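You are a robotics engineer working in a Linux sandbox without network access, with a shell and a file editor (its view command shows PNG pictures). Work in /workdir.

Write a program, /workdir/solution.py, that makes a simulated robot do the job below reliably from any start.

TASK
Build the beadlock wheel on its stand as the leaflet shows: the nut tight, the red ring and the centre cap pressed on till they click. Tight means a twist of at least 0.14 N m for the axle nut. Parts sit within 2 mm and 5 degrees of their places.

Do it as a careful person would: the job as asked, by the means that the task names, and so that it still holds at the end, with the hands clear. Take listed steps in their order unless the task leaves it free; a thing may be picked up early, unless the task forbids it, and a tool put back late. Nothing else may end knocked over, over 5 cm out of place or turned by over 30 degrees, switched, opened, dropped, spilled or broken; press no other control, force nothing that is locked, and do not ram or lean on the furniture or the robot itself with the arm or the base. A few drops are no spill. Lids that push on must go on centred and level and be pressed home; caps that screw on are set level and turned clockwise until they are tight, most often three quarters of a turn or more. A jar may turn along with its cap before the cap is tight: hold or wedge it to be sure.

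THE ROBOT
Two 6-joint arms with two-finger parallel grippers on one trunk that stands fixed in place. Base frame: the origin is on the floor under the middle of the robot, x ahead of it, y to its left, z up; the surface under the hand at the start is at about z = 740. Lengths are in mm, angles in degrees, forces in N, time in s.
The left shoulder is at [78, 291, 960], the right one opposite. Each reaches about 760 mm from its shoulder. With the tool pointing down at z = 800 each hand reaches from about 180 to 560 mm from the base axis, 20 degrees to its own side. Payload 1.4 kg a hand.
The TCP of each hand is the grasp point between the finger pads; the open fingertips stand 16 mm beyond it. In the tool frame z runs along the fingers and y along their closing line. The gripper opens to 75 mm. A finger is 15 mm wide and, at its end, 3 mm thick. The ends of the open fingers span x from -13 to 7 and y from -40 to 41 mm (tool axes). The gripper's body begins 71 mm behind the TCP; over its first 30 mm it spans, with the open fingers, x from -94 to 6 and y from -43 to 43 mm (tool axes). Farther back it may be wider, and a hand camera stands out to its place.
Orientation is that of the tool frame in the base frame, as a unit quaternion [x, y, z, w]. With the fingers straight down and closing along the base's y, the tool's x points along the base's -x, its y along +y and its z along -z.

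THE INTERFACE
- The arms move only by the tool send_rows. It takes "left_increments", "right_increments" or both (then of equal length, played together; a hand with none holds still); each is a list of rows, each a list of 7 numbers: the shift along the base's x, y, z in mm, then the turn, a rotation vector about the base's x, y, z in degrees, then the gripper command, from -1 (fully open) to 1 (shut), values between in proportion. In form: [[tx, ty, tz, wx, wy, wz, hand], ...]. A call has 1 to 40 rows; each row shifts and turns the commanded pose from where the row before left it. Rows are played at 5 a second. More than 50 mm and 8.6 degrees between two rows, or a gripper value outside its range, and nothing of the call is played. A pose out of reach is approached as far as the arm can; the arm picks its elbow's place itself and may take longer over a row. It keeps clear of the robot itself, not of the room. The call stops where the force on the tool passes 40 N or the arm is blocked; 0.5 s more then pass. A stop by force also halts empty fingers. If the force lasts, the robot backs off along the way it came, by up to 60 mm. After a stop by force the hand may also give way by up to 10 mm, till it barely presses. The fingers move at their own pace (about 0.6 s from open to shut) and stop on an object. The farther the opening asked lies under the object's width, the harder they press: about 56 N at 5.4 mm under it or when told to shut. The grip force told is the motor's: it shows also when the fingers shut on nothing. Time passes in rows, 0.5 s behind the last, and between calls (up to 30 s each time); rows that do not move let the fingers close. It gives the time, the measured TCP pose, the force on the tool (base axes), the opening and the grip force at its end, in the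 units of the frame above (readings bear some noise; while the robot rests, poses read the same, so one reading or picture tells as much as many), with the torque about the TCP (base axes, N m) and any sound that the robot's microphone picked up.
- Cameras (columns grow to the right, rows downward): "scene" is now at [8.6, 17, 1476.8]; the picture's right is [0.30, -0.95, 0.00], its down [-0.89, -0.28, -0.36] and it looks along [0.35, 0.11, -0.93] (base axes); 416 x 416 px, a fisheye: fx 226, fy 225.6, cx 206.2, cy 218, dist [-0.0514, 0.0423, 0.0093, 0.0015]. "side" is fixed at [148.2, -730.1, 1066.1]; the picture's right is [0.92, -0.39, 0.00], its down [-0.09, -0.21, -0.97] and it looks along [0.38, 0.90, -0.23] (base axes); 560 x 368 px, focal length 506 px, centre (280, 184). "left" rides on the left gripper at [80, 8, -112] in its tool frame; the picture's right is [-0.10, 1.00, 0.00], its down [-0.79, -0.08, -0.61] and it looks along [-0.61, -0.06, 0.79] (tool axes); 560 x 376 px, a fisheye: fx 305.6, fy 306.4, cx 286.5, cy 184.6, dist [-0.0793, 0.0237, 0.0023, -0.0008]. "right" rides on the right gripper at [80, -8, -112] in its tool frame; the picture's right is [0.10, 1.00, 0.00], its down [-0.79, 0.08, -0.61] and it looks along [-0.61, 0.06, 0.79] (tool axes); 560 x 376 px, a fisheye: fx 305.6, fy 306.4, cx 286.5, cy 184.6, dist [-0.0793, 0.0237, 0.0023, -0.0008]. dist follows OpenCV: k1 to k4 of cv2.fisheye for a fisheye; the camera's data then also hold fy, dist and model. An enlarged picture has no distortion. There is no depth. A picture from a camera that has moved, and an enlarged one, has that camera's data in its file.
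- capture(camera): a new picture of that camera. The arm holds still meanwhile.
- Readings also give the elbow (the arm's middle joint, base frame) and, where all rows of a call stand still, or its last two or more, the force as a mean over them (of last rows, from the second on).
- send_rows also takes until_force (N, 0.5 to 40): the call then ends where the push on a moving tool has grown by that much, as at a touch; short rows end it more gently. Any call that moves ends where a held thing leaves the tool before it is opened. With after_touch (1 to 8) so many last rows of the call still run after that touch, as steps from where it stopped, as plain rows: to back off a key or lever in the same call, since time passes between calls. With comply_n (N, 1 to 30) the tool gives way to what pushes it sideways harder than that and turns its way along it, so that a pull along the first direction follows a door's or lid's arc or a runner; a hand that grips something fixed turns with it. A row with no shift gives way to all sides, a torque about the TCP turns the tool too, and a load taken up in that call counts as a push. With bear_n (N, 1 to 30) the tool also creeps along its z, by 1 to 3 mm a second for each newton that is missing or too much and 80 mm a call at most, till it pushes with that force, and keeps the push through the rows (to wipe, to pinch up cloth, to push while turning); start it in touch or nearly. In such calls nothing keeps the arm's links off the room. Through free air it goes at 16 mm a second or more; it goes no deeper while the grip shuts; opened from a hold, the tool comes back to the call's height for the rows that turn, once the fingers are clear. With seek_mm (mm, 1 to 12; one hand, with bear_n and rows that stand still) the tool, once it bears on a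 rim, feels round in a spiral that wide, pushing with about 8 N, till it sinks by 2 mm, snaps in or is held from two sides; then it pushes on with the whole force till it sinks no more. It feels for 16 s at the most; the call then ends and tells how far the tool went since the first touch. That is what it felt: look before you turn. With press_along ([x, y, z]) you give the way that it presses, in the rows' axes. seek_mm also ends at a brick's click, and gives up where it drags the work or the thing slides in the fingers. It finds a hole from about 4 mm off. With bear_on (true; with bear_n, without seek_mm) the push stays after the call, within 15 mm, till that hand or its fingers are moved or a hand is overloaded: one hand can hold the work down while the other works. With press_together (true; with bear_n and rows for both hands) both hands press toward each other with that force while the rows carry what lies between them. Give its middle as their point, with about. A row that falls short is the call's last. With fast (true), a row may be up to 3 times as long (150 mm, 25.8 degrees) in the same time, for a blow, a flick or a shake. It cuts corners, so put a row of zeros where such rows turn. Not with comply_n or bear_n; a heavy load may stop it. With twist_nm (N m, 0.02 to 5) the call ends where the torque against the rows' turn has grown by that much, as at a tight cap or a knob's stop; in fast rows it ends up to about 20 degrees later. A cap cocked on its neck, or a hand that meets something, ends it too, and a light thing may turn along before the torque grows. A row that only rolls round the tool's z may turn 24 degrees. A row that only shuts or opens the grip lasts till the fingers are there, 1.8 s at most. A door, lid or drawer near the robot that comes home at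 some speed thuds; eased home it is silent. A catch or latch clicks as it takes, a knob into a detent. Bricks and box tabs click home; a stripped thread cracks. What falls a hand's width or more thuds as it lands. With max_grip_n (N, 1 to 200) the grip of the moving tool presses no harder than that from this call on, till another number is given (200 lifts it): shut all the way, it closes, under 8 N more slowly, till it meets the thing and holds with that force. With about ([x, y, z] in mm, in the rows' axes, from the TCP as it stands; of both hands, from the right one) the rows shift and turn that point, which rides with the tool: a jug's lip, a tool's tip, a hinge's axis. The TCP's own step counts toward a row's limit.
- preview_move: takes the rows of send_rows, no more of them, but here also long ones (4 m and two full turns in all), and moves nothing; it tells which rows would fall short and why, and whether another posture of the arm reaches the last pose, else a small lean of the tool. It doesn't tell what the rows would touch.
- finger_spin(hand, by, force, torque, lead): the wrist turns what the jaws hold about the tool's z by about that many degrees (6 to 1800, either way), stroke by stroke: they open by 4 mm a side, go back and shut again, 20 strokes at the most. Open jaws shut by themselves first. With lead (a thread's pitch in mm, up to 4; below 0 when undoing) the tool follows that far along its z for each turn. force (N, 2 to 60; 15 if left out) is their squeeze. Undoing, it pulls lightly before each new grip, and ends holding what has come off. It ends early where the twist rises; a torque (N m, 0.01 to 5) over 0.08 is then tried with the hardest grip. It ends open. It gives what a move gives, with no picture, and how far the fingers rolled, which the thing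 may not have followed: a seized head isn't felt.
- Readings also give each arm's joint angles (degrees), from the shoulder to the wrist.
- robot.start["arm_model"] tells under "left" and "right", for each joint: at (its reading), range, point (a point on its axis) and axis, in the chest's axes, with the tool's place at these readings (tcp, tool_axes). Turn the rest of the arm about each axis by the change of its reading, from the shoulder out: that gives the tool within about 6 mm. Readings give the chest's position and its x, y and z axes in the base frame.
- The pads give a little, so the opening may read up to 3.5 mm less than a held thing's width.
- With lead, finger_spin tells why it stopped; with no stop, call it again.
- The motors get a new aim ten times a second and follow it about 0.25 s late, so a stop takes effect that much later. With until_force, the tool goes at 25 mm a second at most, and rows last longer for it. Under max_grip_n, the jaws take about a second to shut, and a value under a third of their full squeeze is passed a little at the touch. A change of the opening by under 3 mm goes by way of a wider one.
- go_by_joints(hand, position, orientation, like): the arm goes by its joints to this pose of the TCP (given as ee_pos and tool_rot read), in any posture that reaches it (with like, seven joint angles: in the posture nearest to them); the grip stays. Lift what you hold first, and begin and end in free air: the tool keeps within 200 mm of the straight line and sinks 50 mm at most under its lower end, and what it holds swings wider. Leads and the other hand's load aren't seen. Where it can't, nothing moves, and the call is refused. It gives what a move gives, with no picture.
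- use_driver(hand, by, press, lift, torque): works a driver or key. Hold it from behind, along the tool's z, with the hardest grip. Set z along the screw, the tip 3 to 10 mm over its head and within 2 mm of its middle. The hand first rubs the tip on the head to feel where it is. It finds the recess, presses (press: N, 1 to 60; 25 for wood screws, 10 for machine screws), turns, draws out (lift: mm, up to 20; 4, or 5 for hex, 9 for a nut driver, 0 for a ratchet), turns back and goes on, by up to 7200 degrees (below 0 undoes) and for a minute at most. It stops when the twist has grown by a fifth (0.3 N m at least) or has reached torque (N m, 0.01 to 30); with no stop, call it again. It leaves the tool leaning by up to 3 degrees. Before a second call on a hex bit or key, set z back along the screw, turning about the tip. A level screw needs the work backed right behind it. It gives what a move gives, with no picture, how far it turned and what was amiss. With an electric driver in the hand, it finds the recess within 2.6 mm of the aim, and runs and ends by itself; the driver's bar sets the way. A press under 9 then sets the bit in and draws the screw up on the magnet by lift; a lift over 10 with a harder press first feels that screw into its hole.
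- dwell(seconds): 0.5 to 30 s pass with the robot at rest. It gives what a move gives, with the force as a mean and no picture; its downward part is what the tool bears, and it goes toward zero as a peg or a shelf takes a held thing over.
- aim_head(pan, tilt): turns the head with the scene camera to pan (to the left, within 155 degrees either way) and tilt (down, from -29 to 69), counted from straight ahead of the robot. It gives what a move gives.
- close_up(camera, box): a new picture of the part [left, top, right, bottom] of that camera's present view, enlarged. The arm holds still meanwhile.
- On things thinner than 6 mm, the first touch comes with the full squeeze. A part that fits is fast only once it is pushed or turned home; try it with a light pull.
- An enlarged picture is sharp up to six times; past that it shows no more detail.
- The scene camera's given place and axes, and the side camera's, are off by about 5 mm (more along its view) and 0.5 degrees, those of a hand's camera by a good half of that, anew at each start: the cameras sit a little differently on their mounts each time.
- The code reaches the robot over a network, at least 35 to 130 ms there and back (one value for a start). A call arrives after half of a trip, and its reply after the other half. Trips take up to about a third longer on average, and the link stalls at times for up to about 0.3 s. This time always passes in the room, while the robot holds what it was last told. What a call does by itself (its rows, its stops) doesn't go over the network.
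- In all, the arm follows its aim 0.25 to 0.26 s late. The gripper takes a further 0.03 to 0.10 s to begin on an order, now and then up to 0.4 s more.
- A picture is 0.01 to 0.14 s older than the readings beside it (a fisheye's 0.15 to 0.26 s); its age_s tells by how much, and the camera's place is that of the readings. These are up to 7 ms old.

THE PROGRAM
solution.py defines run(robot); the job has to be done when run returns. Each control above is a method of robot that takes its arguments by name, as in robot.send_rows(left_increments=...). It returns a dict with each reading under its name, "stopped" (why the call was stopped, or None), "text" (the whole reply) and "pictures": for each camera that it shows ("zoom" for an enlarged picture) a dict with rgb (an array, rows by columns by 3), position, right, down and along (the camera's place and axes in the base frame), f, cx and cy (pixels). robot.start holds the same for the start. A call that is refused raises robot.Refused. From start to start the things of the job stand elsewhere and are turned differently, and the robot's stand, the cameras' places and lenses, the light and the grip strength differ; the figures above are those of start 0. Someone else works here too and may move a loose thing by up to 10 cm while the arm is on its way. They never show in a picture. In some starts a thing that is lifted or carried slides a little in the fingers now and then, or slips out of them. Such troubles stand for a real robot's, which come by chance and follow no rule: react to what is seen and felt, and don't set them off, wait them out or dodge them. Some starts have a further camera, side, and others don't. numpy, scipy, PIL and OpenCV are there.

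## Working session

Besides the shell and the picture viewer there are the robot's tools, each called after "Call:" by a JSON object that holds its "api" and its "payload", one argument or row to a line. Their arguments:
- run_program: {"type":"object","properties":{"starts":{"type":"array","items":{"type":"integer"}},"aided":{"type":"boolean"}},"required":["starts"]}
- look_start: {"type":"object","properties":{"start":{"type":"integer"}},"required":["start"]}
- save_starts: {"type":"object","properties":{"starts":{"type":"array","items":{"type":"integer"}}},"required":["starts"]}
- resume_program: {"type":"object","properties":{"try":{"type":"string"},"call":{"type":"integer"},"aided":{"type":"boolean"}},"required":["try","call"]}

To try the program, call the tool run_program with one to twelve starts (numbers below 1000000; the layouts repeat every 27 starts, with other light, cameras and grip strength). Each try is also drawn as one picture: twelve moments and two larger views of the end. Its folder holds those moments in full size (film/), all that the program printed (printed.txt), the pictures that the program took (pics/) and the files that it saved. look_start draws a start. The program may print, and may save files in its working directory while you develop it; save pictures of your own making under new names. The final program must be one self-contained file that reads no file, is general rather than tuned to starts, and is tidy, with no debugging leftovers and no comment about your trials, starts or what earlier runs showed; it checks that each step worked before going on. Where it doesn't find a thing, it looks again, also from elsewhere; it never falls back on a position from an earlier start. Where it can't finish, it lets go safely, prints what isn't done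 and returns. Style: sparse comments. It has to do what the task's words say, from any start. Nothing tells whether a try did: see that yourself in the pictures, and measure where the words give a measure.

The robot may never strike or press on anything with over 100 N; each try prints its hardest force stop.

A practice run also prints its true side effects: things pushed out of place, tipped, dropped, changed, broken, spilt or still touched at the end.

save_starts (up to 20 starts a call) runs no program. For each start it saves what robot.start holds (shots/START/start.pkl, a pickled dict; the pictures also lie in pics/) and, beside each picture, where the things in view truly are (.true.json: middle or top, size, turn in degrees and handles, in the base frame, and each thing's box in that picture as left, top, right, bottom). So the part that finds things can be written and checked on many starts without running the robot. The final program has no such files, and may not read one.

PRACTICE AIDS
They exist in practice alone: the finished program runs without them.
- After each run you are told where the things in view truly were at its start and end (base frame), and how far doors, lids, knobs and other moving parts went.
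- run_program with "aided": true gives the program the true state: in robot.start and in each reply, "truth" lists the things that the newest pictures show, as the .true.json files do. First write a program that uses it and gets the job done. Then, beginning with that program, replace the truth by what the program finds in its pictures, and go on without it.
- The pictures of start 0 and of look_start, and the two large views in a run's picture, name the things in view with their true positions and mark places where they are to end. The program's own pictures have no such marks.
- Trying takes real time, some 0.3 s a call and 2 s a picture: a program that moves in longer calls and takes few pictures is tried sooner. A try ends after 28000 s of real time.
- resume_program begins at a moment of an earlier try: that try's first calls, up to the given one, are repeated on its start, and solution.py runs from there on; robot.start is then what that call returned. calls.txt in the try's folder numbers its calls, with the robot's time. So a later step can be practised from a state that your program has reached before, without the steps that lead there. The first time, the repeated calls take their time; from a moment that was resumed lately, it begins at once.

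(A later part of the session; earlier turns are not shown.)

```bash
cd /workdir && cat parts.py sight.py plan.py bench.py
```

```text
def upright_edges(flats, z0, z1):
    return np.vstack([segment(c, c + [0, 0, z1 - z0]) for c in hex_corners(flats, z0)])


def plate_edges(x, y, z):
    return np.vstack([segment([s * x, 6 - y, z], [s * x, y - 6, z], 3) for s in (-1, 1)]
                     + [segment([6 - x, s * y, z], [x - 6, s * y, z], 3) for s in (-1, 1)])


HUB = Shape([(3.3, 0), (11, 0), (11, 2.5), (7, 2.5), (7, 35.5), (3.3, 35.5)],
            [(11.1, 0.1), (10.8, 2.3), (3.5, 35.5)], [((11, 0), (11, 2.3))],
            np.vstack([hexagon(13.5, 35.3), hexagon(14, 2.7), upright_edges(14, 3, 35)]), sixfold=True, hex_above=2.5)
BACK = Shape([(7.5, 0), (28, 0), (28, 4), (25.6, 4), (25.6, 9), (23.9, 11), (21.9, 11), (21.9, 13.5), (20.4, 15), (7.5, 15)],
             [(28, 0.3), (28, 3.8), (25.6, 9), (23.9, 11), (21.9, 13.5), (20.4, 15)], [((28, 0), (28, 4))],
             np.vstack([hexagon(14.4, 15), six_holes(14, 3.5, 15, 30)]), sixfold=True)
TYRE = Shape([(25.8, 3), (38, 0), (49, 5), (53, 14), (53, 30), (49, 39), (38, 44), (25.8, 41)], [(25.8, 41), (25.8, 3)])
BRASS = Shape([(22.2, 0), (25.35, 0), (25.35, 26), (22.2, 26)],
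              [(25.3, 0.7), (25.3, 25.1), (22.2, 25.1), (22.2, 0.7)], [((25.35, 0.7), (25.35, 25))])
FRONT = Shape([(7.5, 0), (20.4, 0), (21.9, 1.5), (21.9, 12), (25.6, 14), (25.6, 17), (28, 17), (28, 21), (21.7, 21), (21.7, 23.9),
               (20.6, 25), (19.4, 25), (18.3, 18), (7.5, 18)],
              [(21.9, 1.5), (25.6, 14), (28, 17.3), (27.8, 20.4), (21.7, 23.9), (19.4, 25), (18.3, 18)], [((21.9, 1.5), (21.9, 11))],
              np.vstack([hexagon(14.4, 18), six_holes(14, 3.5, 18, 30)]), sixfold=True)
NUT = Shape([(3, 0), (10, 0), (10, 11.2), (9.2, 12), (6, 12), (6, 15.9), (4.9, 17), (3, 17)],
            [(9.8, 0.6), (9.6, 11.6), (6, 15.9), (3.4, 17)], [((9.9, 0.6), (9.9, 11.2)), ((6, 12), (6, 15.9))])
RING = Shape([(22.3, 0), (29, 0), (29, 6.2), (28.2, 7), (23.1, 7), (22.3, 6.2)],
             [(29, 0.8), (29, 6.2), (22.3, 6.2), (22.3, 0.8)], [((29, 0.8), (29, 6.2))])
CAP = Shape([(0, 0), (9.5, 0), (9.5, 8.7), (7.4, 11), (0, 11)], [(9.5, 0.3), (9.5, 8.7), (7.4, 11)], [((9.5, 0.3), (9.5, 8.7))])
AXLE = Shape([(0, 12), (9, 12), (9, 24.5), (3, 25), (3, 71.6), (1.7, 73), (0, 73)],
             [(9, 12.5), (8.8, 24.5), (1.8, 72.8)], [((9, 13), (9, 24.3)), ((3, 25), (3, 71.5))])
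STAND = Shape(AXLE.section, AXLE.rings, AXLE.walls, np.vstack([plate_edges(52.95, 59.8, 12), plate_edges(54.4, 61.35, 11.45)]))

FINGER_OUTLINE = np.array([(8.6, 6.2, -16.4), (8.3, 5.7, -13.3), (5.55, 2.8, 14.5), (5.4, 1.9, 15.8), (5.55, 0, 14.5),
                           (-3.2, 0, 15), (-6.7, 0, 13.3), (-17.7, 0, 0.8)])
FINGER = np.array([(15.5, -6, 5.5, 2.5), (13, -8, 5.6, 3), (1, -17.7, 7, 4.5), (-14, -28, 8.4, 6), (-28, -36, 9.7, 12),
                   (-42, -44, 11.5, 18), (-50, -55, 12, 22), (-71, -94, 12, 22)])  # z, x from, x to, thickness

NAMES = {HUB: "hub", BACK: "back rim half", TYRE: "tyre", BRASS: "brass ring", FRONT: "front rim half",
         NUT: "nut", RING: "red ring", CAP: "cap"}
SKINS = {HUB: [(5.2, 35.5), (2, 26), (2, 15)], BACK: [(9.5, 15), (19, 15)], TYRE: [(33, 43), (44, 42)], BRASS: [(23.8, 26)],
         FRONT: [(25, 21), (9.5, 18)], NUT: [(8, 12), (7, 8)], RING: [(23.8, 7), (27.6, 7)], CAP: [(4, 11)], STAND: [(30, 12), (45, 12)]}


def has_colour(pic, shape, pose):
    own = pic.colour(pose.at(np.vstack([circle(r, z, gap=6)[:, :3] for r, z in SKINS[shape]])))
    ground = pic.colour(pose.at(circle(90 if shape is STAND else max(shape.radius + 12, 32), 0, gap=6)[:, :3]))
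    if own is None or ground is None:
        return False
    red, blue, bright = own[0] - own[1], own[2] - own[1], own.mean() - ground.mean()
    plain = abs(red) < 0.25 and abs(blue) < 0.25
    return {STAND: blue - red > 0.1 and bright < -0.1, NUT: red < -0.35 and blue > 0.3, RING: red > 0.7,
            BRASS: blue < -0.45 and 0 < red < 0.55, HUB: plain and bright > -0.7, FRONT: plain and bright > -0.6
            }.get(shape, plain and bright < -0.3)


def grid_heading(pics):
    """The way that the mat's lines run, up to quarter turns."""
    places, along = [], []
    for pic in pics:
        _, normals, uv = ridge_points(pic)
        places.append(pic.on_plane(uv, TABLE))
        along.append(np.cross(normals @ pic.R.T, UP))
    places, along = np.vstack(places), np.vstack(along)
    along /= np.linalg.norm(along, axis=1, keepdims=True)

    def order(heading):
        return np.prod([abs(np.exp(2j * np.pi / PITCH * places[np.abs(along @ e) < 0.25] @ e).sum())
                        for e in turn([0, 0, heading]).T[:2]])

    return max(np.arange(-50, 40, 0.25), key=order)


def search(pics, shape, centre, reach, room=None, yaws=(0,)):
    """The best match for an upright part within `reach` of `centre`, where the room has space for it: pose and score."""
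    peaks = []
    for pic, yaw in itertools.product(pics, yaws):
        stride = 0.13 * np.linalg.norm(centre - pic.p)
        steps = np.arange(-np.round(reach / stride), np.round(reach / stride) + 1) * stride
        for dx, dy in itertools.product(steps, steps):
            pose = Pose([centre[0] + dx, centre[1] + dy, TABLE], turn([0, 0, yaw]))
            middle = pose.at([0, 0, min(shape.height / 2, 15)])
            depth = (middle - pic.p) @ pic.R[:, 2]
            if np.hypot(dx, dy) > reach + stride / 2 or depth < 60 or not pic.within(pic.pixels(middle), 12):
                continue
            _, uv, normal = pic.visible(shape, pose, marks=shape in (STAND, HUB))
            if len(uv) < 40:
                continue
            for shift, merit in pic.slides(uv, normal, 0.8 * stride * pic.f[0] / depth, 3):
                trial = pose.shifted(pic.on_plane(pic.pixels(middle) + shift, middle[2]) - middle)
                if np.linalg.norm((trial.p - centre)[:2]) < reach and (room is None or room.may_hold(shape, trial.p)):
                    peaks.append((merit, pic, trial))
    peaks = [(merit * (1 + has_colour(pic, shape, trial)), pic, trial)
             for merit, pic, trial in sorted(peaks, key=lambda peak: -peak[0])[:80] if pic.shows(shape, trial)]
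    best, tried = (None, 0.0), []
    for _, pic, trial in sorted(peaks, key=lambda peak: -peak[0]):
        if len(tried) < (8 if shape is HUB else 5) and not any(pic is a and np.linalg.norm(b.to(trial)) < 6 for a, b in tried):
            tried.append((pic, trial))
            pose, score = find_upright(pic, shape, trial, 6, count=2)
            best = max(best, (pose, score - 0.2 * (not has_colour(pic, shape, pose))), key=lambda fit: fit[1])
    return best


TRAVEL = TABLE + 135
SHOULDER_PLATE = np.array([164.0, 435, 868])


class Pinch:
    """A grip across a part: its width there, the opening before it, the heights of the fingertips and of the contact."""

    def __init__(self, width, opening, low, bite, feel=False):
        self.width, self.opening, self.low, self.bite, self.feel = width, opening, low, bite, feel
        self.leans, self.mounting = {0: 0.8, 10: 0.5, 20: 1.5, 30: 4, 40: 6, 50: 9, -20: 5, -30: 7}, (0, 10, 20, 30)

    def tool(self, foot, heading, lean):
        edge = [(x, 0, z) for z, x, _, _ in FINGER[:5]] + [(x, 0, z) for z, _, x, _ in FINGER[4::-1]]
        pad = np.array(edge) @ tool_axes(0, lean).T
        level = pad[:, 2].min() + self.bite - self.low
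        cuts = [a[0] + (b - a)[0] * (level - a[2]) / (b - a)[2] for a, b in zip(pad, np.roll(pad, 1, 0)) if (a[2] < level) != (b[2] < level)]
        middle = min(np.mean(cuts), min(cuts) + 9)
        return Pose(foot, turn([0, 0, heading])) @ Pose([-middle, 0, self.bite - level], tool_axes(0, lean))

    def gap(self, lean):
        return self.width


class WallPinch:
    """A slanting grip on the tyre's wall: one finger on the bore's edge, the other off the table under the shoulder."""

    opening, low, feel = 58, 0, True
    leans = mounting = {45: 0, -45: 0, 40: 1, -40: 1}

    def gap(self, lean):
        return 43

    def tool(self, foot, heading, lean):
        c, s = np.cos(np.radians(lean)), abs(np.sin(np.radians(lean)))
        r, z = np.array([55.5, 2.5 * s]) + self.opening / 2 * np.array([-c, s]) + 15.5 * np.array([s, c])
        return Pose(foot, turn([0, 0, heading])) @ Pose([-3.5, -np.sign(lean) * r, z], turn([lean, 0, 0]) @ tool_axes(0, 0))


def hand_points(gap):
    """Points on the fingers, and on the gripper's body, wrist, camera and line of sight, in the tool's frame."""
    fingers = [(x, s * (gap / 2 + y), z) for z, x0, x1, t in FINGER for x in np.linspace(x0, x1, 4) for y in (0, t) for s in (-1, 1)]
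    body = [(x, y * wide, z) for x in np.linspace(-94, 10, 6) for y in np.linspace(-1, 1, 5) for wide, z in ((44, -71), (66, -101))]
    wrist = [(-45 + 42 * np.cos(a), 42 * np.sin(a), z) for a in np.arange(8) * np.pi / 4 for z in (-130, -170, -210)]
    lens = [(80, 0, -112) + turn([0, -38, 0]) @ c for c in itertools.product((-15, 0, 15), (-23, 0, 23), (-28, 4))]
    boom = [(x, 0, -100 - x / 3) for x in (25, 45, 65)]
    sight = [(80 * t, 0, -112 * t) for t in (0.7, 0.8, 0.9)]
    return np.array(fingers, float), np.array(body + wrist + lens + boom + sight, float)


def off_plate(pts):
    return np.max(np.c_[pts[:, 0], np.abs(pts[:, 1]), pts[:, 2]] - SHOULDER_PLATE, axis=1)


class Room:
    """What the hands must keep off."""

    def __init__(self):
        self.stand, self.places, self.built = None, {}, []

    def stacked(self):
        return [(AXLE, self.stand)] + [(shape, self.stand @ at) for shape, at in self.built]

    def may_hold(self, shape, point):
        """Whether a part could stand at a point: between the table's edge and the leaflet, and off the other things."""
        taken = [(self.stand.p, 55)] + [(pose.p, other.radius) for other, pose in self.places.items() if other is not shape]
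        return -212 < self.stand.local(point)[0] < 165 and all(
            np.linalg.norm((point - p)[:2]) > r + min(shape.radius, 25) - 6 for p, r in taken)

    def distance(self, pts, without=()):
        z, found = pts[:, 2], [off_plate(pts)]
        on_stand = np.abs(self.stand.local(pts))
        found.append(np.max(on_stand - [55, 62, 12], axis=1))
        bodies = [(pose.p, shape.radius, shape.height) for shape, pose in self.places.items() if shape not in without]
        for p, r, h in bodies + [(self.stand.p, 4, 78)] * (AXLE not in without):
            found.append(np.maximum(np.hypot(*(pts - p).T[:2]) - r, z - p[2] - h))
        return np.min(found, axis=0)

    def free_spots(self, shape, arm):
        """Places on the mat where a part can be put down, handiest first."""
        spots = self.stand.at([(x, y, 0) for x in range(-150, 51, 25) for y in range(-175, 176, 25)])
        room = self.distance(spots + 5 * UP, (shape,)) - shape.radius
        cost = np.abs(np.linalg.norm((spots - arm.kin.pts[0])[:, :2], axis=1) - 420) - 3 * np.minimum(room, 50)
        return [spots[i] for i in np.argsort(cost) if room[i] > 22 and spots[i, 0] > 275]

    def clearance(self, tool, gap, without=()):
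        fingers, body = (tool.at(pts) for pts in hand_points(gap))
        return min(self.distance(fingers, without).min() + 3, self.distance(body).min() - 4, body[:, 2].min() - TABLE - 4)


def posture(arm, tool):
    """Joint angles for a pose, and a cost that grows as they near their limits."""
    out = tool.p[:2] - arm.kin.pts[0, :2]
    if np.linalg.norm(out) > 740:
        return None, np.inf
    bearing = np.degrees(np.arctan2(out[1], out[0]))
    seed = arm.kin.q0 + [0, 10, 0, 0, 0, 0]
    here = arm.kin.forward(seed)[0].p[:2] - arm.kin.pts[0, :2]
    seed[0] += (bearing - np.degrees(np.arctan2(here[1], here[0]))) * arm.kin.axes[0, 2]
    seed[5] = 0
    q = arm.cal.joints(tool, seed, 2)
    if q is None:
        return None, np.inf
    margin = np.minimum(q - arm.kin.lim[:, 0], arm.kin.lim[:, 1] - q)
    return (q, np.exp(([0, 0, 24, 0, 0, 0] - margin) / [10, 10, 18, 6, 10, 14]).sum() * 6) if margin.min() > 3 else (None, np.inf)


def aloft(tool):
    return tool.shifted(UP * max(TRAVEL - tool.p[2], 0))


def pose_cost(arm, room, tool, gap, without):
    """How awkward it is to come down on a pose from the travelling height."""
    q, cost = posture(arm, tool)
    if q is None:
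        return np.inf
    told = arm.kin.forward(q)[0].at(np.vstack(hand_points(gap)))
    free = min(off_plate(told).min() - 6, *(room.clearance(pose, gap, without) for pose in (tool, aloft(tool))))
    return np.inf if free < 2 else max(cost, posture(arm, aloft(tool))[1]) + 15 * np.exp(-free / 5)


def sixths(angle):
    return (angle + 30) % 60 - 30


def best_landing(arm, room, held, gap, foot, yaw=None):
    """The cost and the yaw of the best way to set a held part upright on a spot; `yaw` is asked up to sixths of a turn."""
    ahead = (Pose([0, 0, 0], tool_axes(arm.bearing(foot), 0)) @ held).yaw
    yaws = ahead + np.arange(-120, 121, 20) if yaw is None else ahead + sixths(yaw - ahead) + np.arange(-120, 121, 60)
    best = (np.inf, None)
    for y in sorted(yaws, key=lambda y: abs(y - ahead)):
        if abs(y - ahead) / 60 < best[0]:
            tool = Pose(foot, turn([0, 0, y])) @ held.inv()
            best = min(best, (abs(y - ahead) / 60 + pose_cost(arm, room, tool, gap, (AXLE,)), y), key=lambda b: b[0])
    return best


def grips(arms, shape, leans, place):
    """The ways to take a part, cheapest first by their lean and twist: cost, arm, heading and lean."""
    ways = []
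    for arm, (lean, cost) in itertools.product(arms, leans.items()):
        bearing = arm.bearing(place.p)
        twists = sixths(place.yaw - bearing) + np.arange(-120, 121, 60) if shape is HUB else np.arange(-120, 121, 15)
        ways += [(cost + abs(twist) / 60, arm, bearing + twist, lean) for twist in twists]
    return sorted(ways, key=lambda way: way[0])


def best_grip(arms, room, shape, grip, leans, place, onward, failed=()):
    """The best way to take a part; onward(arm, held) is the cost of what follows."""
    best, later = (np.inf, None, None, None), {}
    for cost, arm, heading, lean in grips(arms, shape, {lean: grip.leans[lean] for lean in leans}, place):
        if cost >= best[0]:
            break
        cost += 3 * sum(way[0] is arm and abs(way[1] - heading) < 25 and way[2] == lean for way in failed)
        tool = grip.tool(place.p, heading, lean)
        alike = arm, lean, round(sixths(place.yaw - heading)) * shape.sixfold
        if cost + later.get(alike, 0) < best[0]:
            cost += pose_cost(arm, room, tool, grip.opening, (shape,))
            if cost < best[0] and alike not in later:
                later[alike] = onward(arm, tool.inv() @ place)
            best = min(best, (cost + later.get(alike, 0), arm, heading, lean), key=lambda b: b[0])
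    return best


class Eyes:
    """Finds things with the hand cameras, which are placed in the room by the mat's grid."""

    def __init__(self, robot, room):
        self.robot, self.room = robot, room
        self.mat, self.anchored = None, []

    def survey(self):
        """Finds the stand and as many parts as it can with the head camera."""
        room, pics = self.room, []
        self.robot.aim_head(pan=10, tilt=58)
        head = Cam(self.robot.capture(camera="scene")["pictures"]["scene"])
        for x, y in itertools.product((300, 600), (-290, -40, 210, 480)):
            u, v = (int(c) for c in np.clip(head.pixels([x, y, TABLE]), 50, len(head.rgb) - 50))
            pics.append(Picture(self.robot.close_up(camera="scene", box=[u - 50, v - 50, u + 50, v + 50])["pictures"]["zoom"]))
        heading = grid_heading(pics)
        stand, score = search(pics, STAND, np.array([450, 80, TABLE]), 480, yaws=(heading, heading + 90))
        note("survey", heading, stand and stand.p, stand and stand.yaw, score)
        if score < 0.3:
            return False
        room.stand = self.mat = stand @ Pose([0, 0, 0], turn([0, 0, 180 * (stand.R[0, 0] < 0)]))
        for shape in (RING, NUT, TYRE, BACK, FRONT, BRASS, CAP, HUB):
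            pose, score = search(pics, shape, stand.p, 330, room)
            note("   ", pose and pose.p, score)
            if score > (0.3 if shape is HUB else 0.38):
                room.places[shape] = pose
        return True

    def snap(self, arm, point, size):
        """An enlarged hand picture, about `size` mm wide at a point."""
        cam = arm.lens.placed(arm.tool @ arm.mount)
        h, w = cam.rgb.shape[:2]
        half = int(np.clip(size / 2 * cam.f[0] / np.linalg.norm(point - cam.p), 47, h / 2 - 1))
        u, v = (int(c) for c in np.clip(cam.pixels(point), half, [w - half, h - half]))
        pic = Picture(self.robot.close_up(camera=arm.side, box=[u - half, v - half, u + half, v + half])["pictures"]["zoom"])
        pic.mount = arm.mount @ (arm.told @ arm.nominal).inv() @ pic.pose
        pic.mark_fingers(pic.mount, arm.gap)
        dump(pic, arm, self)
        return pic.placed(arm.tool @ pic.mount)

    def fit_fingers(self, arm):
        """Finds how the camera sits on the hand by the outline of the open fingers."""
        pic = self.snap(arm, arm.tool.p, 150)
        pic, pic.hand = pic.placed(pic.mount), None
        lines = [(FINGER_OUTLINE + [0, arm.gap / 2, 0]) * [1, side, 1] for side in (-1, 1)]
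        fingers = Shape([(0, 0), (1, 0), (1, 1)], [], marks=np.vstack([segment(a, b, 0.5) for c in lines for a, b in zip(c, c[1:])]))
        _, uv, normal = pic.visible(fingers, Pose([0, 0, 0]))
        px = pic.f[0] / 150
        fits = [refine(pic, fingers, Pose(pic.R @ np.r_[shift / px, 0]), [4, 4, 4, 0.2, 0.2, 0.2], widths=COARSE_TO_FINE)
                for shift, _ in pic.slides(uv, normal, 9 * px)]
        pose, score = max(fits, key=lambda fit: fit[1])
        note("fingers", pose.p, score)
        if score > 0.55:
            arm.mount = arm.mount.shifted(-pose.p)
        return score > 0.55

    def covered(self, pic, arm):
        """The pixels where known things hide the mat."""
        room, mask = self.room, pic.hand[2].copy()
        hulls = [room.stand.at(list(itertools.product((-59, 59), (-66, 66), (0, 13))))]
        bodies = [*room.places.items(), *room.stacked(), *[(shape, arm.tool @ pose) for shape, pose in arm.holding]]
        hulls += [pose.at(np.vstack([circle(shape.radius + 3, z, gap=20)[:, :3] for z in (0, shape.height)])) for shape, pose in bodies]
        for pts in hulls:
            if ((pts - pic.p) @ pic.R[:, 2]).min() > 10:
                cv2.fillConvexPoly(mask, cv2.convexHull(pic.pixels(pts).round().astype(np.int32)), 1)
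        return mask > 0

    def wide_views(self, arm):
        """Wide hand pictures: the middle of the view, then its sides, first the one toward the stand."""
        cam = arm.lens.placed(arm.tool @ arm.mount)
        middle, *sides = cam.p + 200 * cam.rays([(286, 130), (170, 130), (400, 130)])
        yield self.snap(arm, middle, 400)
        for point in sorted(sides, key=lambda point: np.linalg.norm(point - self.room.stand.p)):
            yield self.snap(arm, point, 150)

    def by_grid(self, pic, arm):
        found = grid_pose(pic, self.mat, self.covered(pic, arm))
        if found is None or np.trace(found[1][:3, :3]) > 2.0 ** 2:
            return None
        return found[0], found[1] + np.diag([0.1, 0.1, 0.1, 0.03, 0.03, 0.03]) ** 2

    def anchor(self, arm):
        """Ties an arm to the mat's squares by the stand."""
        room = self.room
        arm.cal.come_to(arm.q)
        for wide in self.wide_views(arm):
            found = self.by_grid(wide, arm)
            if not found:
                continue
            seen, noise = found
            close = self.snap(arm, room.stand.at([0, 0, 25]), 230)
            close = close.placed(seen @ wide.pose.inv() @ close.pose)
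            stand, score = find_upright(close, STAND, room.stand, 45, count=5)
            note("anchor", wide.pose.to(seen), stand.p - room.stand.p, stand.yaw, score)
            if score < 0.35:
                continue
            shift = (room.stand.p - stand.p) * [1, 1, 0]
            if self.anchored:
                shift = self.mat.R @ (np.round(shift @ self.mat.R / PITCH) * PITCH)
            else:
                self.mat = self.mat.shifted(shift)
            if arm.cal.learn(arm.q, wide.mount, seen.shifted(shift), noise):
                room.stand = stand.shifted(shift)
                self.anchored.append(arm)
                return True
        return False

    def learn_from(self, pic, arm):
        found = self.by_grid(pic, arm)
        if not found:
            return False
        seen, noise = found
        weight = np.linalg.inv(arm.cal.spread(arm.q, seen.p) + noise)
        options = [seen.shifted(self.mat.R @ [i * PITCH, j * PITCH, 0]) for i in (-1, 0, 1) for j in (-1, 0, 1)]
        seen = min(options, key=lambda pose: pic.pose.to(pose) @ weight @ pic.pose.to(pose))
        note("   fix", pic.pose.to(seen), round(pic.pose.to(seen) @ weight @ pic.pose.to(seen)), np.sqrt(np.diag(noise)[:3]))
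        return arm.cal.learn(arm.q, pic.mount, seen, noise)

    def fix(self, arm):
        """Finds where the hand truly is."""
        arm.cal.come_to(arm.q)
        for pic in self.wide_views(arm):
            self.learn_from(pic, arm)
            if arm.cal.spread(arm.q, arm.tool.p)[2, 2] < 0.4 ** 2:
                return
        note("WEAK FIX", arm.cal.spread(arm.q, arm.tool.p)[2, 2] ** .5)

    def locate(self, arm, shape, pose, reach):
        """The pose of an upright part on the table near where it is thought to be, or None."""
        pic = self.snap(arm, pose.at([0, 0, shape.height / 2]), 2 * (shape.radius + reach) + 16)
        others = [(other, at) for other, at in self.room.places.items() if other is not shape] + self.room.stacked()
        pose, score = find_upright(pic, shape, pose, reach, others)
        note("   locate", pose.p, pose.yaw, score, has_colour(pic, shape, pose))
        show("locate", pic, [(shape, pose)], others)
        return pose if score > 0.3 else None

    def sees(self, arm, point):
        cam = arm.lens.placed(arm.tool @ arm.mount)
        u, v = cam.pixels(point)
        return 70 < u < 490 and 15 < v < 200 and np.linalg.norm(point - cam.p) < 1.9 * (cam.p[2] - TABLE)

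    def look_round(self, arm, shape, point):
        """Searches the table round a point for a part."""
        pic = self.snap(arm, point, 190 + 2 * shape.radius)
        pose, score = search([pic], shape, point, 105, self.room)
        note("look round", point, None if pose is None else pose.p, score)
        return self.locate(arm, shape, pose, 8) if score > 0.3 else None

    def in_grip(self, arm, shape, pose):
        """Measures how a part that still stands on its ground lies between the shut fingers."""
        self.fix(arm)
        pic = self.snap(arm, pose.at([0, 0, shape.height / 2]), 2 * min(shape.radius, 40) + 50)
        across = arm.tool.R[:, 1]
        if shape is not TYRE:
            pose = pose.shifted(across * (across @ (arm.tool.p - pose.at([0, 0, shape.height / 2]))))
        seen, score = fit_near(pic, shape, [pose], pose, [2, 2, 0.02, 1, 1, 5] if shape is not TYRE else [3, 3, 2, 5, 5, 0], (), 4)
        note("   grip", pose.to(seen), score)
        show("grip", pic, [(shape, seen)])
        arm.taken = arm.tool.inv() @ (seen if score > 0.3 else pose)
        arm.holding = [(shape, arm.taken)]

    def in_hand(self, pic, arm, others=(), settled=True):
        """Brings the pose of the held part in the tool's frame up to date. Gives the fit's score."""
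        (shape, held), tool = arm.holding[0], pic.pose @ pic.mount.inv()
        pose, pinch = tool @ held, tool.at([0, 0, 9])
        best = fit_near(pic, shape, [pose], pose, [0.6, 0.4, 0.5, 0.8, 1.2, 1], others, 2, tool.R)
        if shape is TYRE:
            turns = [(a, b, 0) for a in range(-40, 41, 8) for b in (-8, 0, 8)] if not settled else [(4, 0, 0), (-4, 0, 0)]
        else:
            turns = [(0, b, 0) for b in ((-20, -10, 10, 20) if not settled else (-7, 7))]
        guesses = [pose] + [pose.turned(tool.R @ a, pinch) for a in turns]
        loose = fit_near(pic, shape, guesses, None, [4, 3, 4, 6, 6, 6] if shape is TYRE else [1, 1, 1, 2, 6, 6], others, 8, tool.R)
        note("   hand", held.to(tool.inv() @ best[0]), best[1], held.to(tool.inv() @ loose[0]), loose[1])
        pose, score = loose if loose[1] > best[1] + 0.05 else best
        if shape is not TYRE:
            # One picture tells little of depth, so the gripped spot is taken to slide straight down only.
            first = tool @ arm.taken
            spot = [0, 0, np.clip(first.local(pinch)[2], 0, shape.height)]
            ray = pose.at(spot) - pic.p
            pose = pose.shifted(ray * ((first.at(spot) - pose.at(spot))[:2] @ ray[:2]) / (ray[:2] @ ray[:2]))
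            note("      since grip", first.to(pose))
        show("held", pic, [(shape, pose)], others)
        if score > 0.25:
            arm.holding = [(shape, tool.inv() @ pose)]
        return score

    def felt_at(self, arm, higher):
        """Moves the held part's pose along the line of sight, where touch shows it to be higher than it seemed."""
        shape, held = arm.holding[0]
        ray = held.p - arm.mount.p
        shift = ray * higher / (arm.tool.R @ ray)[2]
        arm.taken, arm.holding = arm.taken.shifted(shift), [(shape, held.shifted(shift))]
        note("felt", shift)

    def at_stand(self, arm):
        """One look at the stand and at what the hand holds over it: the stand's pose as this arm sees it, or None."""
        room = self.room
        pic = self.snap(arm, room.stand.at([0, 0, 45]), 175)
        arm.cal.come_to(arm.q)
        sure = self.learn_from(pic, arm)
        pic = pic.placed(arm.tool @ pic.mount)
        if arm.holding:
            self.in_hand(pic, arm, room.stacked())
        others = [(shape, arm.tool @ pose) for shape, pose in arm.holding]
        stack = Group([(STAND, Pose([0, 0, 0])), *room.built])
        stand, score = fit_near(pic, stack, [room.stand], room.stand, [3, 3, 0.2, 0.05, 0.05, 1] if sure else [3, 3, 1, 0.2, 0.2, 1], others, 8)
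        if sure:
            still = refine(pic, stack, room.stand, [0.2, 0.2, 0.1, 0.02, 0.02, 0.1], others, widths=COARSE_TO_FINE[2:])
            note("   still", room.stand.to(still[0]), still[1], room.stand.to(stand), score)
            if score < max(still[1] + 0.08, 0.35):
                stand, score = still
            else:
                room.stand = stand
        note("   stand", room.stand.to(stand), score, sure)
        show("stand", pic, [(stack, stand)], others)
        return stand if score > 0.25 else None
```

```bash
cd /workdir && cat grid.py model.py; ls runs | tail -5; cat mont.py
```

```text
PITCH = 20.0


def ridge_points(cam, sigma=1.0):
    """Sub-pixel points of thin pale lines on a greyish ground: their rays and the normals of their planes of sight."""
    rgb = cam.rgb.astype(np.float32)
    g = cv2.GaussianBlur(np.log(rgb.mean(2) + 12), (0, 0), sigma)
    gy, gx = np.gradient(g)
    gxy, gxx = np.gradient(gx)
    gyy = np.gradient(gy, axis=0)
    half = np.hypot((gxx - gyy) / 2, gxy)
    low, high = (gxx + gyy) / 2 - half, (gxx + gyy) / 2 + half
    soft = cv2.GaussianBlur(g, (0, 0), 1.5)
    sy, sx = np.gradient(soft)
    sxy, sxx = np.gradient(sx)
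    syy = np.gradient(sy, axis=0)
    a, b = cv2.GaussianBlur((sxx - syy) * half, (0, 0), 2), cv2.GaussianBlur(2 * sxy * half, (0, 0), 2)
    ang = 0.5 * np.arctan2(b, a) + np.pi / 2
    nx, ny = np.cos(ang), np.sin(ang)
    t = -(gx * nx + gy * ny) / np.minimum(low, -1e-6)
    ground = cv2.medianBlur(cam.rgb, 9).astype(np.float32) + 1
    spread = cv2.morphologyEx(np.log(ground.mean(2) + 12), cv2.MORPH_GRADIENT, np.ones((9, 9), np.uint8))
    ok = (np.abs(t) < 0.55) & (low < -0.0035) & (np.abs(high) < -0.6 * low) & (spread < 0.3)
    ok &= (ground[..., 2] > 0.85 * ground[..., 0]) & (ground[..., 2] < 1.6 * ground[..., 0]) & (ground.mean(2) > 22)
    ok[:4] = ok[-4:] = ok[:, :4] = ok[:, -4:] = False
    n, labels, stats, _ = cv2.connectedComponentsWithStats(ok.astype(np.uint8))
    ok &= (np.maximum(stats[:, 2], stats[:, 3]) >= 7)[labels]
    v, u = np.nonzero(ok)
    uv = np.c_[u + t[ok] * nx[ok], v + t[ok] * ny[ok]]
    along = np.c_[-ny[ok], nx[ok]]
    rays = cam.rays(uv) @ cam.R
    normals = np.cross(rays, cam.rays(uv + along) @ cam.R)
    return rays, normals / np.linalg.norm(normals, axis=1, keepdims=True), uv


def grid_pose(cam, mat, covered, loose=8.0):
    """The camera's pose by the mat's grid, good up to whole squares, and its covariance."""
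    rays, normals, uv = ridge_points(cam)
    p, R = mat.local(cam.p), mat.R.T @ cam.R
    keep = ((rays @ R.T)[:, 2] < -0.2) & ~covered[uv[:, 1].astype(int), uv[:, 0].astype(int)]
    rays, normals = rays[keep], normals[keep]
    if len(rays) < 200:
        return None
    for width in np.radians([loose, loose, 6, 5, 4, 3, 3, 2.5, 2.5, 2, 2, 2]):
        n, d = normals @ R.T, rays @ R.T
        off = np.abs(n[:, :2]) / np.sqrt(1 - d[:, :2] ** 2 + 1e-6)
        axis = off.argmin(1)
        w = np.exp(-0.5 * (off.min(1) / width) ** 2)
        e = np.eye(3)[axis]
        J = np.cross(n, e)
        step = np.linalg.solve((J.T * w) @ J + 2 * np.eye(3), -(J.T * w) @ (n * e).sum(1))
        R = turn(np.degrees(step)) @ R
    keep = off.min(1) < np.radians(9)
    rays, across = rays[keep], 1 - axis[keep]
    idx = np.arange(len(rays))
    if min((across == 0).sum(), (across == 1).sum()) < 60:
        return None
    best = (-1,)
    pick = idx[:: max(1, len(idx) // 1200)]
    heights = p[2] + np.arange(-16, 16.1, 0.8)
    for tilt in itertools.product((-1.2, -0.6, 0, 0.6, 1.2), (-1.2, -0.6, 0, 0.6, 1.2), (-0.6, 0, 0.6)):
        d = rays[pick] @ (turn(tilt) @ R).T
        s = d[np.arange(len(pick)), across[pick]] / -d[:, 2]
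        waves = np.exp(2j * np.pi / PITCH * np.outer(heights, s).astype(np.float32))
        sums = np.stack([waves[:, across[pick] == k].sum(1) for k in (0, 1)], 1)
        i = np.abs(sums).sum(1).argmax()
        if np.abs(sums[i]).sum() > best[0]:
            best = (np.abs(sums[i]).sum(), tilt, heights[i], -np.angle(sums[i]) / (2 * np.pi) * PITCH)
    R = turn(best[1]) @ R
    p = np.r_[p[:2] + (best[3] - p[:2] + PITCH / 2) % PITCH - PITCH / 2, best[2]]
    e = np.eye(3)[across]
    for width in (5, 4, 3, 2, 1.5, 1.2, 1, 0.8, 0.7, 0.6, 0.6):
        d = rays @ R.T
        reach = p[2] / -d[:, 2]
        s = p[across] + reach * d[idx, across]
        res = (s + PITCH / 2) % PITCH - PITCH / 2
        slope = e - np.outer(d[idx, across] / d[:, 2], UP)
        size = reach * np.linalg.norm(slope, axis=1) / cam.f[0]
        J = np.c_[slope, np.cross(d, slope) * reach[:, None]] / size[:, None]
        res = res / size
        w = np.exp(-0.5 * (res / width) ** 2) * (size < 2.5)
        H = (J.T * w) @ J + 1e-3 * np.eye(6)
        step = np.linalg.solve(H, -(J.T * w) @ res)
        p, R = p + step[:3], turn(np.degrees(step[3:])) @ R
    good = (np.abs(res) < 0.8) & (size < 2.5)
    if good.sum() < max(150, 0.45 * (size < 2.5).sum()):
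        return None
    p[:2] -= np.round((p - mat.local(cam.p))[:2] / PITCH) * PITCH
    axes = np.kron(np.diag([1, np.degrees(1)]), mat.R)
    return mat @ Pose(p, R), 4 * axes @ np.linalg.inv(H) @ axes.T


def circle(r, z, centre=(0, 0), gap=1.2):
    a = np.linspace(0, 2 * np.pi, int(np.clip(2 * np.pi * r / gap, 20, 110)), endpoint=False)
    return np.c_[centre[0] + r * np.cos(a), centre[1] + r * np.sin(a), np.full(len(a), z), -np.sin(a), np.cos(a), 0 * a]


def segment(a, b, gap=1.0):
    a, b = np.array(a, float), np.array(b, float)
    n = max(2, int(np.linalg.norm(b - a) / gap))
    t = (np.arange(n) + 0.5) / n
    return np.c_[a + np.outer(t, b - a), np.tile(unit(b - a), (n, 1))]


def hex_corners(flats, z):
    a = np.radians(np.arange(6) * 60)
    return np.c_[flats / np.sqrt(3) * np.cos(a), flats / np.sqrt(3) * np.sin(a), np.full(6, z)]


def hexagon(flats, z, gap=0.6):
    c = hex_corners(flats, z)
    return np.vstack([segment(c[i - 1], c[i], gap) for i in range(6)])


def six_holes(pitch_r, r, z, phase):
    return np.vstack([circle(r, z, pitch_r * np.array([np.cos(a), np.sin(a)])) for a in np.radians(np.arange(6) * 60 + phase)])


class Shape:
    """A turned part: its section (r, z), the circles and walls that show as edges, and edges that turn with it."""

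    def __init__(self, section, rings, walls=(), marks=None, sixfold=False, hex_above=None):
        self.section = np.array(section, float)
        self.radius, self.height = self.section.max(0)
        self.rings, self.walls, self.sixfold, self.hex_above = rings, walls, sixfold, hex_above
        self.marks = np.zeros((0, 6)) if marks is None else marks
        self.solid = np.zeros((int(self.height * 5) + 8, int(self.radius * 5) + 8), np.uint8)
        cv2.fillPoly(self.solid, [np.round((self.section + [0, 0.6]) * 5 * 16).astype(np.int32)], 1, shift=4)
        self.solid = cv2.erode(self.solid, np.ones((3, 3), np.uint8)).astype(bool)

    def inside(self, pts):
        r, z = np.hypot(pts[..., 0], pts[..., 1]), pts[..., 2]
        if self.hex_above is not None:
            x, y = np.abs(pts[..., 0]), np.abs(pts[..., 1])
            r = np.where((z > self.hex_above) & (r > 5), np.maximum(y, 0.866 * x + 0.5 * y), r)
        i = np.clip(z * 5 + 3.5, 0, self.solid.shape[0] - 1).astype(int)
        return self.solid[i, np.minimum(r * 5 + 0.5, self.solid.shape[1] - 1).astype(int)]

    def hides(self, pose, pts, eye):
        a, e = pose.local(pts), pose.local(eye)
        d = e - a
        d /= np.linalg.norm(d, axis=1, keepdims=True)
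        mid = np.array([0, 0, self.height / 2]) - a
        along = (mid * d).sum(1)
        span = self.radius ** 2 + self.height ** 2 / 4 - (mid * mid).sum(1) + along ** 2
        near = np.nonzero(span > 0)[0]
        half = np.sqrt(span[near])
        lo, hi = np.maximum(along[near] - half, 0.4), np.maximum(along[near] + half, 0.4)
        t = lo[:, None] + (hi - lo)[:, None] * np.linspace(0, 1, 70) ** 1.5
        out = np.zeros(len(a), bool)
        out[near] = self.inside(a[near, None] + t[..., None] * d[near, None]).any(1)
        return out

    def edges(self, pose, eye, marks=True):
        out = [circle(r, z) for r, z in self.rings]
        e = pose.local(eye)
        for (r0, z0), (r1, z1) in self.walls:
            reach = r0 + (r1 - r0) / (z1 - z0) * (e[2] - z0)
            if abs(reach) < np.hypot(e[0], e[1]):
                for side in (-1, 1):
                    a = np.arctan2(e[1], e[0]) + side * np.arccos(reach / np.hypot(e[0], e[1]))
                    out.append(segment([r0 * np.cos(a), r0 * np.sin(a), z0], [r1 * np.cos(a), r1 * np.sin(a), z1], 0.8))
        out = np.vstack(out + [self.marks] * marks)
        return pose.at(out[:, :3]), out[:, 3:] @ pose.R.T


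class Group:
    """Parts that stand on one another, seen as one body; only the first one's marks are used."""

    def __init__(self, members):
        self.members, self.height = members, 100

    def edges(self, pose, eye, marks=True):
        found = [shape.edges(pose @ at, eye, i == 0) for i, (shape, at) in enumerate(self.members)]
        return tuple(np.vstack(column) for column in zip(*found))

    def hides(self, pose, pts, eye):
        return np.any([shape.hides(pose @ at, pts, eye) for shape, at in self.members], axis=0)


class Picture(Cam):
    """A picture with its colour gradients."""

    def __init__(self, pic):
        super().__init__(pic)
        g = cv2.GaussianBlur(np.log(self.rgb.astype(np.float32) + 12), (0, 0), 0.9)
        self.gx, self.gy = cv2.Sobel(g, -1, 1, 0, scale=1 / 8), cv2.Sobel(g, -1, 0, 1, scale=1 / 8)
        self.hand = None

    def sample(self, image, uv):
        uv = uv.astype(np.float32)
        return cv2.remap(image, uv[..., 0], uv[..., 1], cv2.INTER_LINEAR, borderMode=cv2.BORDER_REPLICATE)

    def mark_fingers(self, mount, gap):
        mask, cam = np.zeros(self.rgb.shape[:2], np.uint8), self.placed(mount)
        for side in (-1, 1):
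            corners = [[(x, side * (gap / 2 + y), z) for x in xs for y in (0, t)] for z, *xs, t in FINGER]
            for a, b in zip(corners, corners[1:]):
                cv2.fillConvexPoly(mask, cv2.convexHull(cam.pixels(a + b).round().astype(np.int32)), 1)
        self.hand = mount.inv(), gap, cv2.dilate(mask, np.ones((7, 7), np.uint8))

    def behind_fingers(self, pts, uv):
        if self.hand is None or not len(pts):
            return np.zeros(len(pts), bool)
        tool, gap, mask = self.hand
        aside = np.abs((self.pose @ tool).local(pts)[:, 1])
        return (mask[uv[:, 1].astype(int), uv[:, 0].astype(int)] > 0) & ((aside > gap / 2 - 0.6) | (gap < 12))

    def within(self, uv, margin=3):
        return ((uv > margin) & (uv < np.array(self.rgb.shape[1::-1]) - 1 - margin)).all(-1)

    def in_view(self, pts):
        uv = self.pixels(pts)
        ok = self.within(uv) & ((pts - self.p) @ self.R[:, 2] > 5)
        ok[ok] = ~self.behind_fingers(pts[ok], uv[ok])
        return uv, ok

    def shows(self, shape, pose):
        return self.in_view(shape.edges(pose, self.p)[0])[1].mean() > 0.7

    def colour(self, pts):
        uv, ok = self.in_view(pts)
        return np.median(np.log(self.sample(self.rgb, uv[ok, None])[:, 0] + 6.0), 0) if ok.mean() > 0.3 else None

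    def visible(self, shape, pose, others=(), marks=True):
        pts, dirs = shape.edges(pose, self.p, marks)
        uv, ok = self.in_view(pts)
        for body, where in [(shape, pose), *others]:
            ok[ok] = ~body.hides(where, pts[ok], self.p)
        t = self.pixels(pts[ok] + 0.05 * dirs[ok]) - uv[ok]
        t /= np.linalg.norm(t, axis=1, keepdims=True) + 1e-12
        return pts[ok], uv[ok], np.c_[-t[:, 1], t[:, 0]]

    def crossings(self, uv, normal, span):
        """The four best edges met along each normal: their offsets in pixels and their clearness."""
        s = np.arange(-span, span + 0.1, 0.5)
        at = uv[:, None] + s[:, None] * normal[:, None]
        gx, gy = self.sample(self.gx, at), self.sample(self.gy, at)
        nx, ny = normal[:, 0, None, None], normal[:, 1, None, None]
        m = np.linalg.norm(gx * nx + gy * ny, axis=2)
        aside = np.linalg.norm(gy * nx - gx * ny, axis=2)
        a, b, c = m[:, :-2], m[:, 1:-1], m[:, 2:]
        clear = np.maximum(b - 2 * aside[:, 1:-1], 0) * ((b > a) & (b >= c))
        clear = clear ** 2 / (clear ** 2 + 0.03 ** 2) * (0.7 + 0.3 * np.tanh(b / 0.15))
        offset = s[1:-1] + 0.25 * (a - c) / np.minimum(a - 2 * b + c, -1e-6) * (clear > 0)
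        top = np.argsort(-clear * (1 - 0.5 * np.abs(s[1:-1]) / span), axis=1)[:, :4]
        return np.take_along_axis(offset, top, 1), np.take_along_axis(clear, top, 1)

    def edge_maps(self):
        """Twelve maps at half size, one for each way that an edge may run."""
        if not hasattr(self, "maps"):
            xx, yy, xy = ((a * b).sum(2) for a, b in ((self.gx, self.gx), (self.gy, self.gy), (self.gx, self.gy)))
            xx, yy, xy = (cv2.GaussianBlur(v, (0, 0), 0.8) for v in (xx, yy, xy))
            power = np.hypot(xx - yy, 2 * xy)
            ang = 0.5 * np.arctan2(2 * xy, xx - yy)
            clear = power / (power + 0.03 ** 2) * (0.7 + 0.3 * np.tanh(np.sqrt(power) / 0.15))
            self.maps = []
            for k in range(12):
                m = (clear * np.exp(6 * (np.cos(2 * (ang - k * np.pi / 12)) - 1))).astype(np.float32)
                m = cv2.resize(cv2.GaussianBlur(m, (0, 0), 1.0), None, fx=0.5, fy=0.5, interpolation=cv2.INTER_AREA)
                self.maps.append(m - 0.7 * cv2.blur(m, (21, 21)))
        return self.maps

    def slides(self, uv, normal, reach, count=3):
        """The shifts in pixels, at most `reach`, that lay an outline best on the picture's edges, with their merits."""
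        n = int(min(reach / 2, 140)) + 1
        maps = [np.pad(m, n) for m in self.edge_maps()]
        total = np.zeros((2 * n + 1, 2 * n + 1), np.float32)
        ways = np.round(np.arctan2(normal[:, 1], normal[:, 0]) / np.pi * 12).astype(int) % 12
        for (u, v), k in zip(np.round((uv - 0.5) / 2).astype(int), ways):
            total += maps[k][v:v + 2 * n + 1, u:u + 2 * n + 1]
        g = np.arange(-n, n + 1)
        total[np.hypot(*np.meshgrid(g, g)) > n] = -1e9
        v, u = np.nonzero((total == cv2.dilate(total, np.ones((5, 5), np.uint8))) & (total > -1e8))
        order = np.argsort(-total[v, u])[:count]
        return [(2.0 * np.array([u[i] - n, v[i] - n]), total[v[i], u[i]] / len(uv)) for i in order]


COARSE_TO_FINE = ((5, 4, 3), (3, 2.2, 1.6), (1.4, 1.0, 0.8, 0.8))


def refine(pic, shape, pose, doubt, others=(), marks=True, prior=None, frame=np.eye(3), widths=COARSE_TO_FINE[1:]):
    """Fits a pose to the edges; `doubt` is the freedom in mm and degrees about `frame`. Gives the pose and a score."""
    prior = prior or pose
    middle = [0, 0, shape.height / 2]
    scale = np.maximum(np.array(doubt, float), 1e-4)
    axes = np.kron(np.eye(2), frame) * scale
    score = 0.0
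    for stage in widths:
        pts, uv, normal = pic.visible(shape, pose, others, marks)
        if len(pts) < 20:
            return pose, 0.0
        offset, clear = pic.crossings(uv, normal, 3 * stage[0])
        centre = pose.at(middle)
        move = np.stack([((pic.pixels(pts + 0.05 * e) - uv) * normal).sum(1) / 0.05 for e in np.eye(3)], 1)
        J = np.c_[move, np.radians(np.cross(pts - centre, move))] @ axes
        away = np.linalg.solve(axes, np.r_[centre - prior.at(middle), turn_of(pose.R @ prior.R.T)])
        x = np.zeros(6)
        for width in np.repeat(stage, 3):
            res = offset - (J @ x)[:, None]
            like = clear * np.exp(-0.5 * (res / width) ** 2)
            w = like / (like.sum(1, keepdims=True) + 0.25) / (width ** 2 * 6)
            x += np.linalg.solve((J.T * w.sum(1)) @ J + np.eye(6), J.T @ (w * res).sum(1) - away - x)
        step = axes @ x
        pose = pose.turned(step[3:], centre).shifted(step[:3])
        score = (clear * np.exp(-0.5 * (offset - (J @ x)[:, None]) ** 2)).max(1).mean()
    return pose, float(score)


def best_yaw(pic, shape, pose, others=(), angles=np.arange(0, 60, 3)):
    """Turns a part about its axis till its hexagon and holes lie on edges."""
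    only = copy.copy(shape)
    only.rings, only.walls = [], []
    best = (-1, pose)
    for a in angles:
        trial = pose @ Pose([0, 0, 0], turn([0, 0, a]))
        _, uv, normal = pic.visible(only, trial, others)
        if len(uv) > 10:
            offset, clear = pic.crossings(uv, normal, 5)
            best = max(best, ((clear * np.exp(-0.5 * (offset / 1.5) ** 2)).max(1).mean(), trial), key=lambda b: b[0])
    return best[1]


def find_upright(pic, shape, pose, reach, others=(), count=3):
    """Looks for an upright part within `reach` mm of a pose, at that pose's height."""
    best = (pose, 0.0)
    for first in (True, False):
        middle = pose.at([0, 0, shape.height / 2])
        px = pic.f[0] / np.linalg.norm(middle - pic.p)
        _, uv, normal = pic.visible(shape, pose, others, marks=not shape.sixfold)
        if len(uv) < 20:
            return best
        for shift, _ in pic.slides(uv, normal, reach * px, count):
            trial = pose.shifted(pic.on_plane(pic.pixels(middle) + shift, middle[2]) - middle)
            if shape.sixfold:
                trial = best_yaw(pic, shape, refine(pic, shape, trial, [5, 5, 0, 0, 0, 0], others, marks=False)[0], others)
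            trial, score = refine(pic, shape, trial, [5, 5, 0, 0, 0, 10 * (len(shape.marks) > 0)], others)
            best = max(best, (trial, score), key=lambda b: b[1])
        if np.linalg.norm(best[0].p - pose.p) < 4:
            break
        pose, reach, count = best[0], 5, 2
    return best


def fit_near(pic, shape, poses, prior, doubt, others=(), reach=0.0, frame=np.eye(3)):
    """The best fit from several first guesses, each slid across the view by up to `reach` mm."""
    starts = []
    for pose in poses:
        _, uv, normal = pic.visible(shape, pose, others)
        px = pic.f[0] / np.linalg.norm(pose.at([0, 0, shape.height / 2]) - pic.p)
        if len(uv) > 20:
            starts += [(merit, pose.shifted(pic.R @ np.r_[shift / px, 0])) for shift, merit in pic.slides(uv, normal, reach * px, 2)]
    starts = [poses[0]] + [pose for _, pose in sorted(starts, key=lambda start: -start[0])[:1 + (len(poses) > 1) * 3]]
    fits = [refine(pic, shape, pose, doubt, others, prior=prior, frame=frame, widths=COARSE_TO_FINE) for pose in starts]
    return max(fits, key=lambda fit: fit[1])
026_start1
026_start2
027_start1
028_start1
029_start1
import sys,cv2,numpy as np
def mont(files,out,cols=3,scale=1.0):
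    ims=[cv2.imread(f) for f in files]
    ims=[cv2.resize(i,None,fx=scale,fy=scale,interpolation=cv2.INTER_AREA if scale<1 else cv2.INTER_CUBIC) for i in ims]
    h=max(i.shape[0] for i in ims);w=max(i.shape[1] for i in ims)
    rows=(len(ims)+cols-1)//cols
    M=np.zeros((rows*h,cols*w,3),np.uint8)
    for k,i in enumerate(ims):
        M[k//cols*h:k//cols*h+i.shape[0],k%cols*w:k%cols*w+i.shape[1]]=i
        cv2.putText(M,'/'.join(files[k].split('/')[-3:]).replace('pics/',''),(k%cols*w+3,k//cols*h+12),0,0.4,(0,255,255),1)
    cv2.imwrite(out,M)
if __name__=='__main__':
    mont(sys.argv[4:],sys.argv[1],int(sys.argv[2]),float(sys.argv[3]))
```

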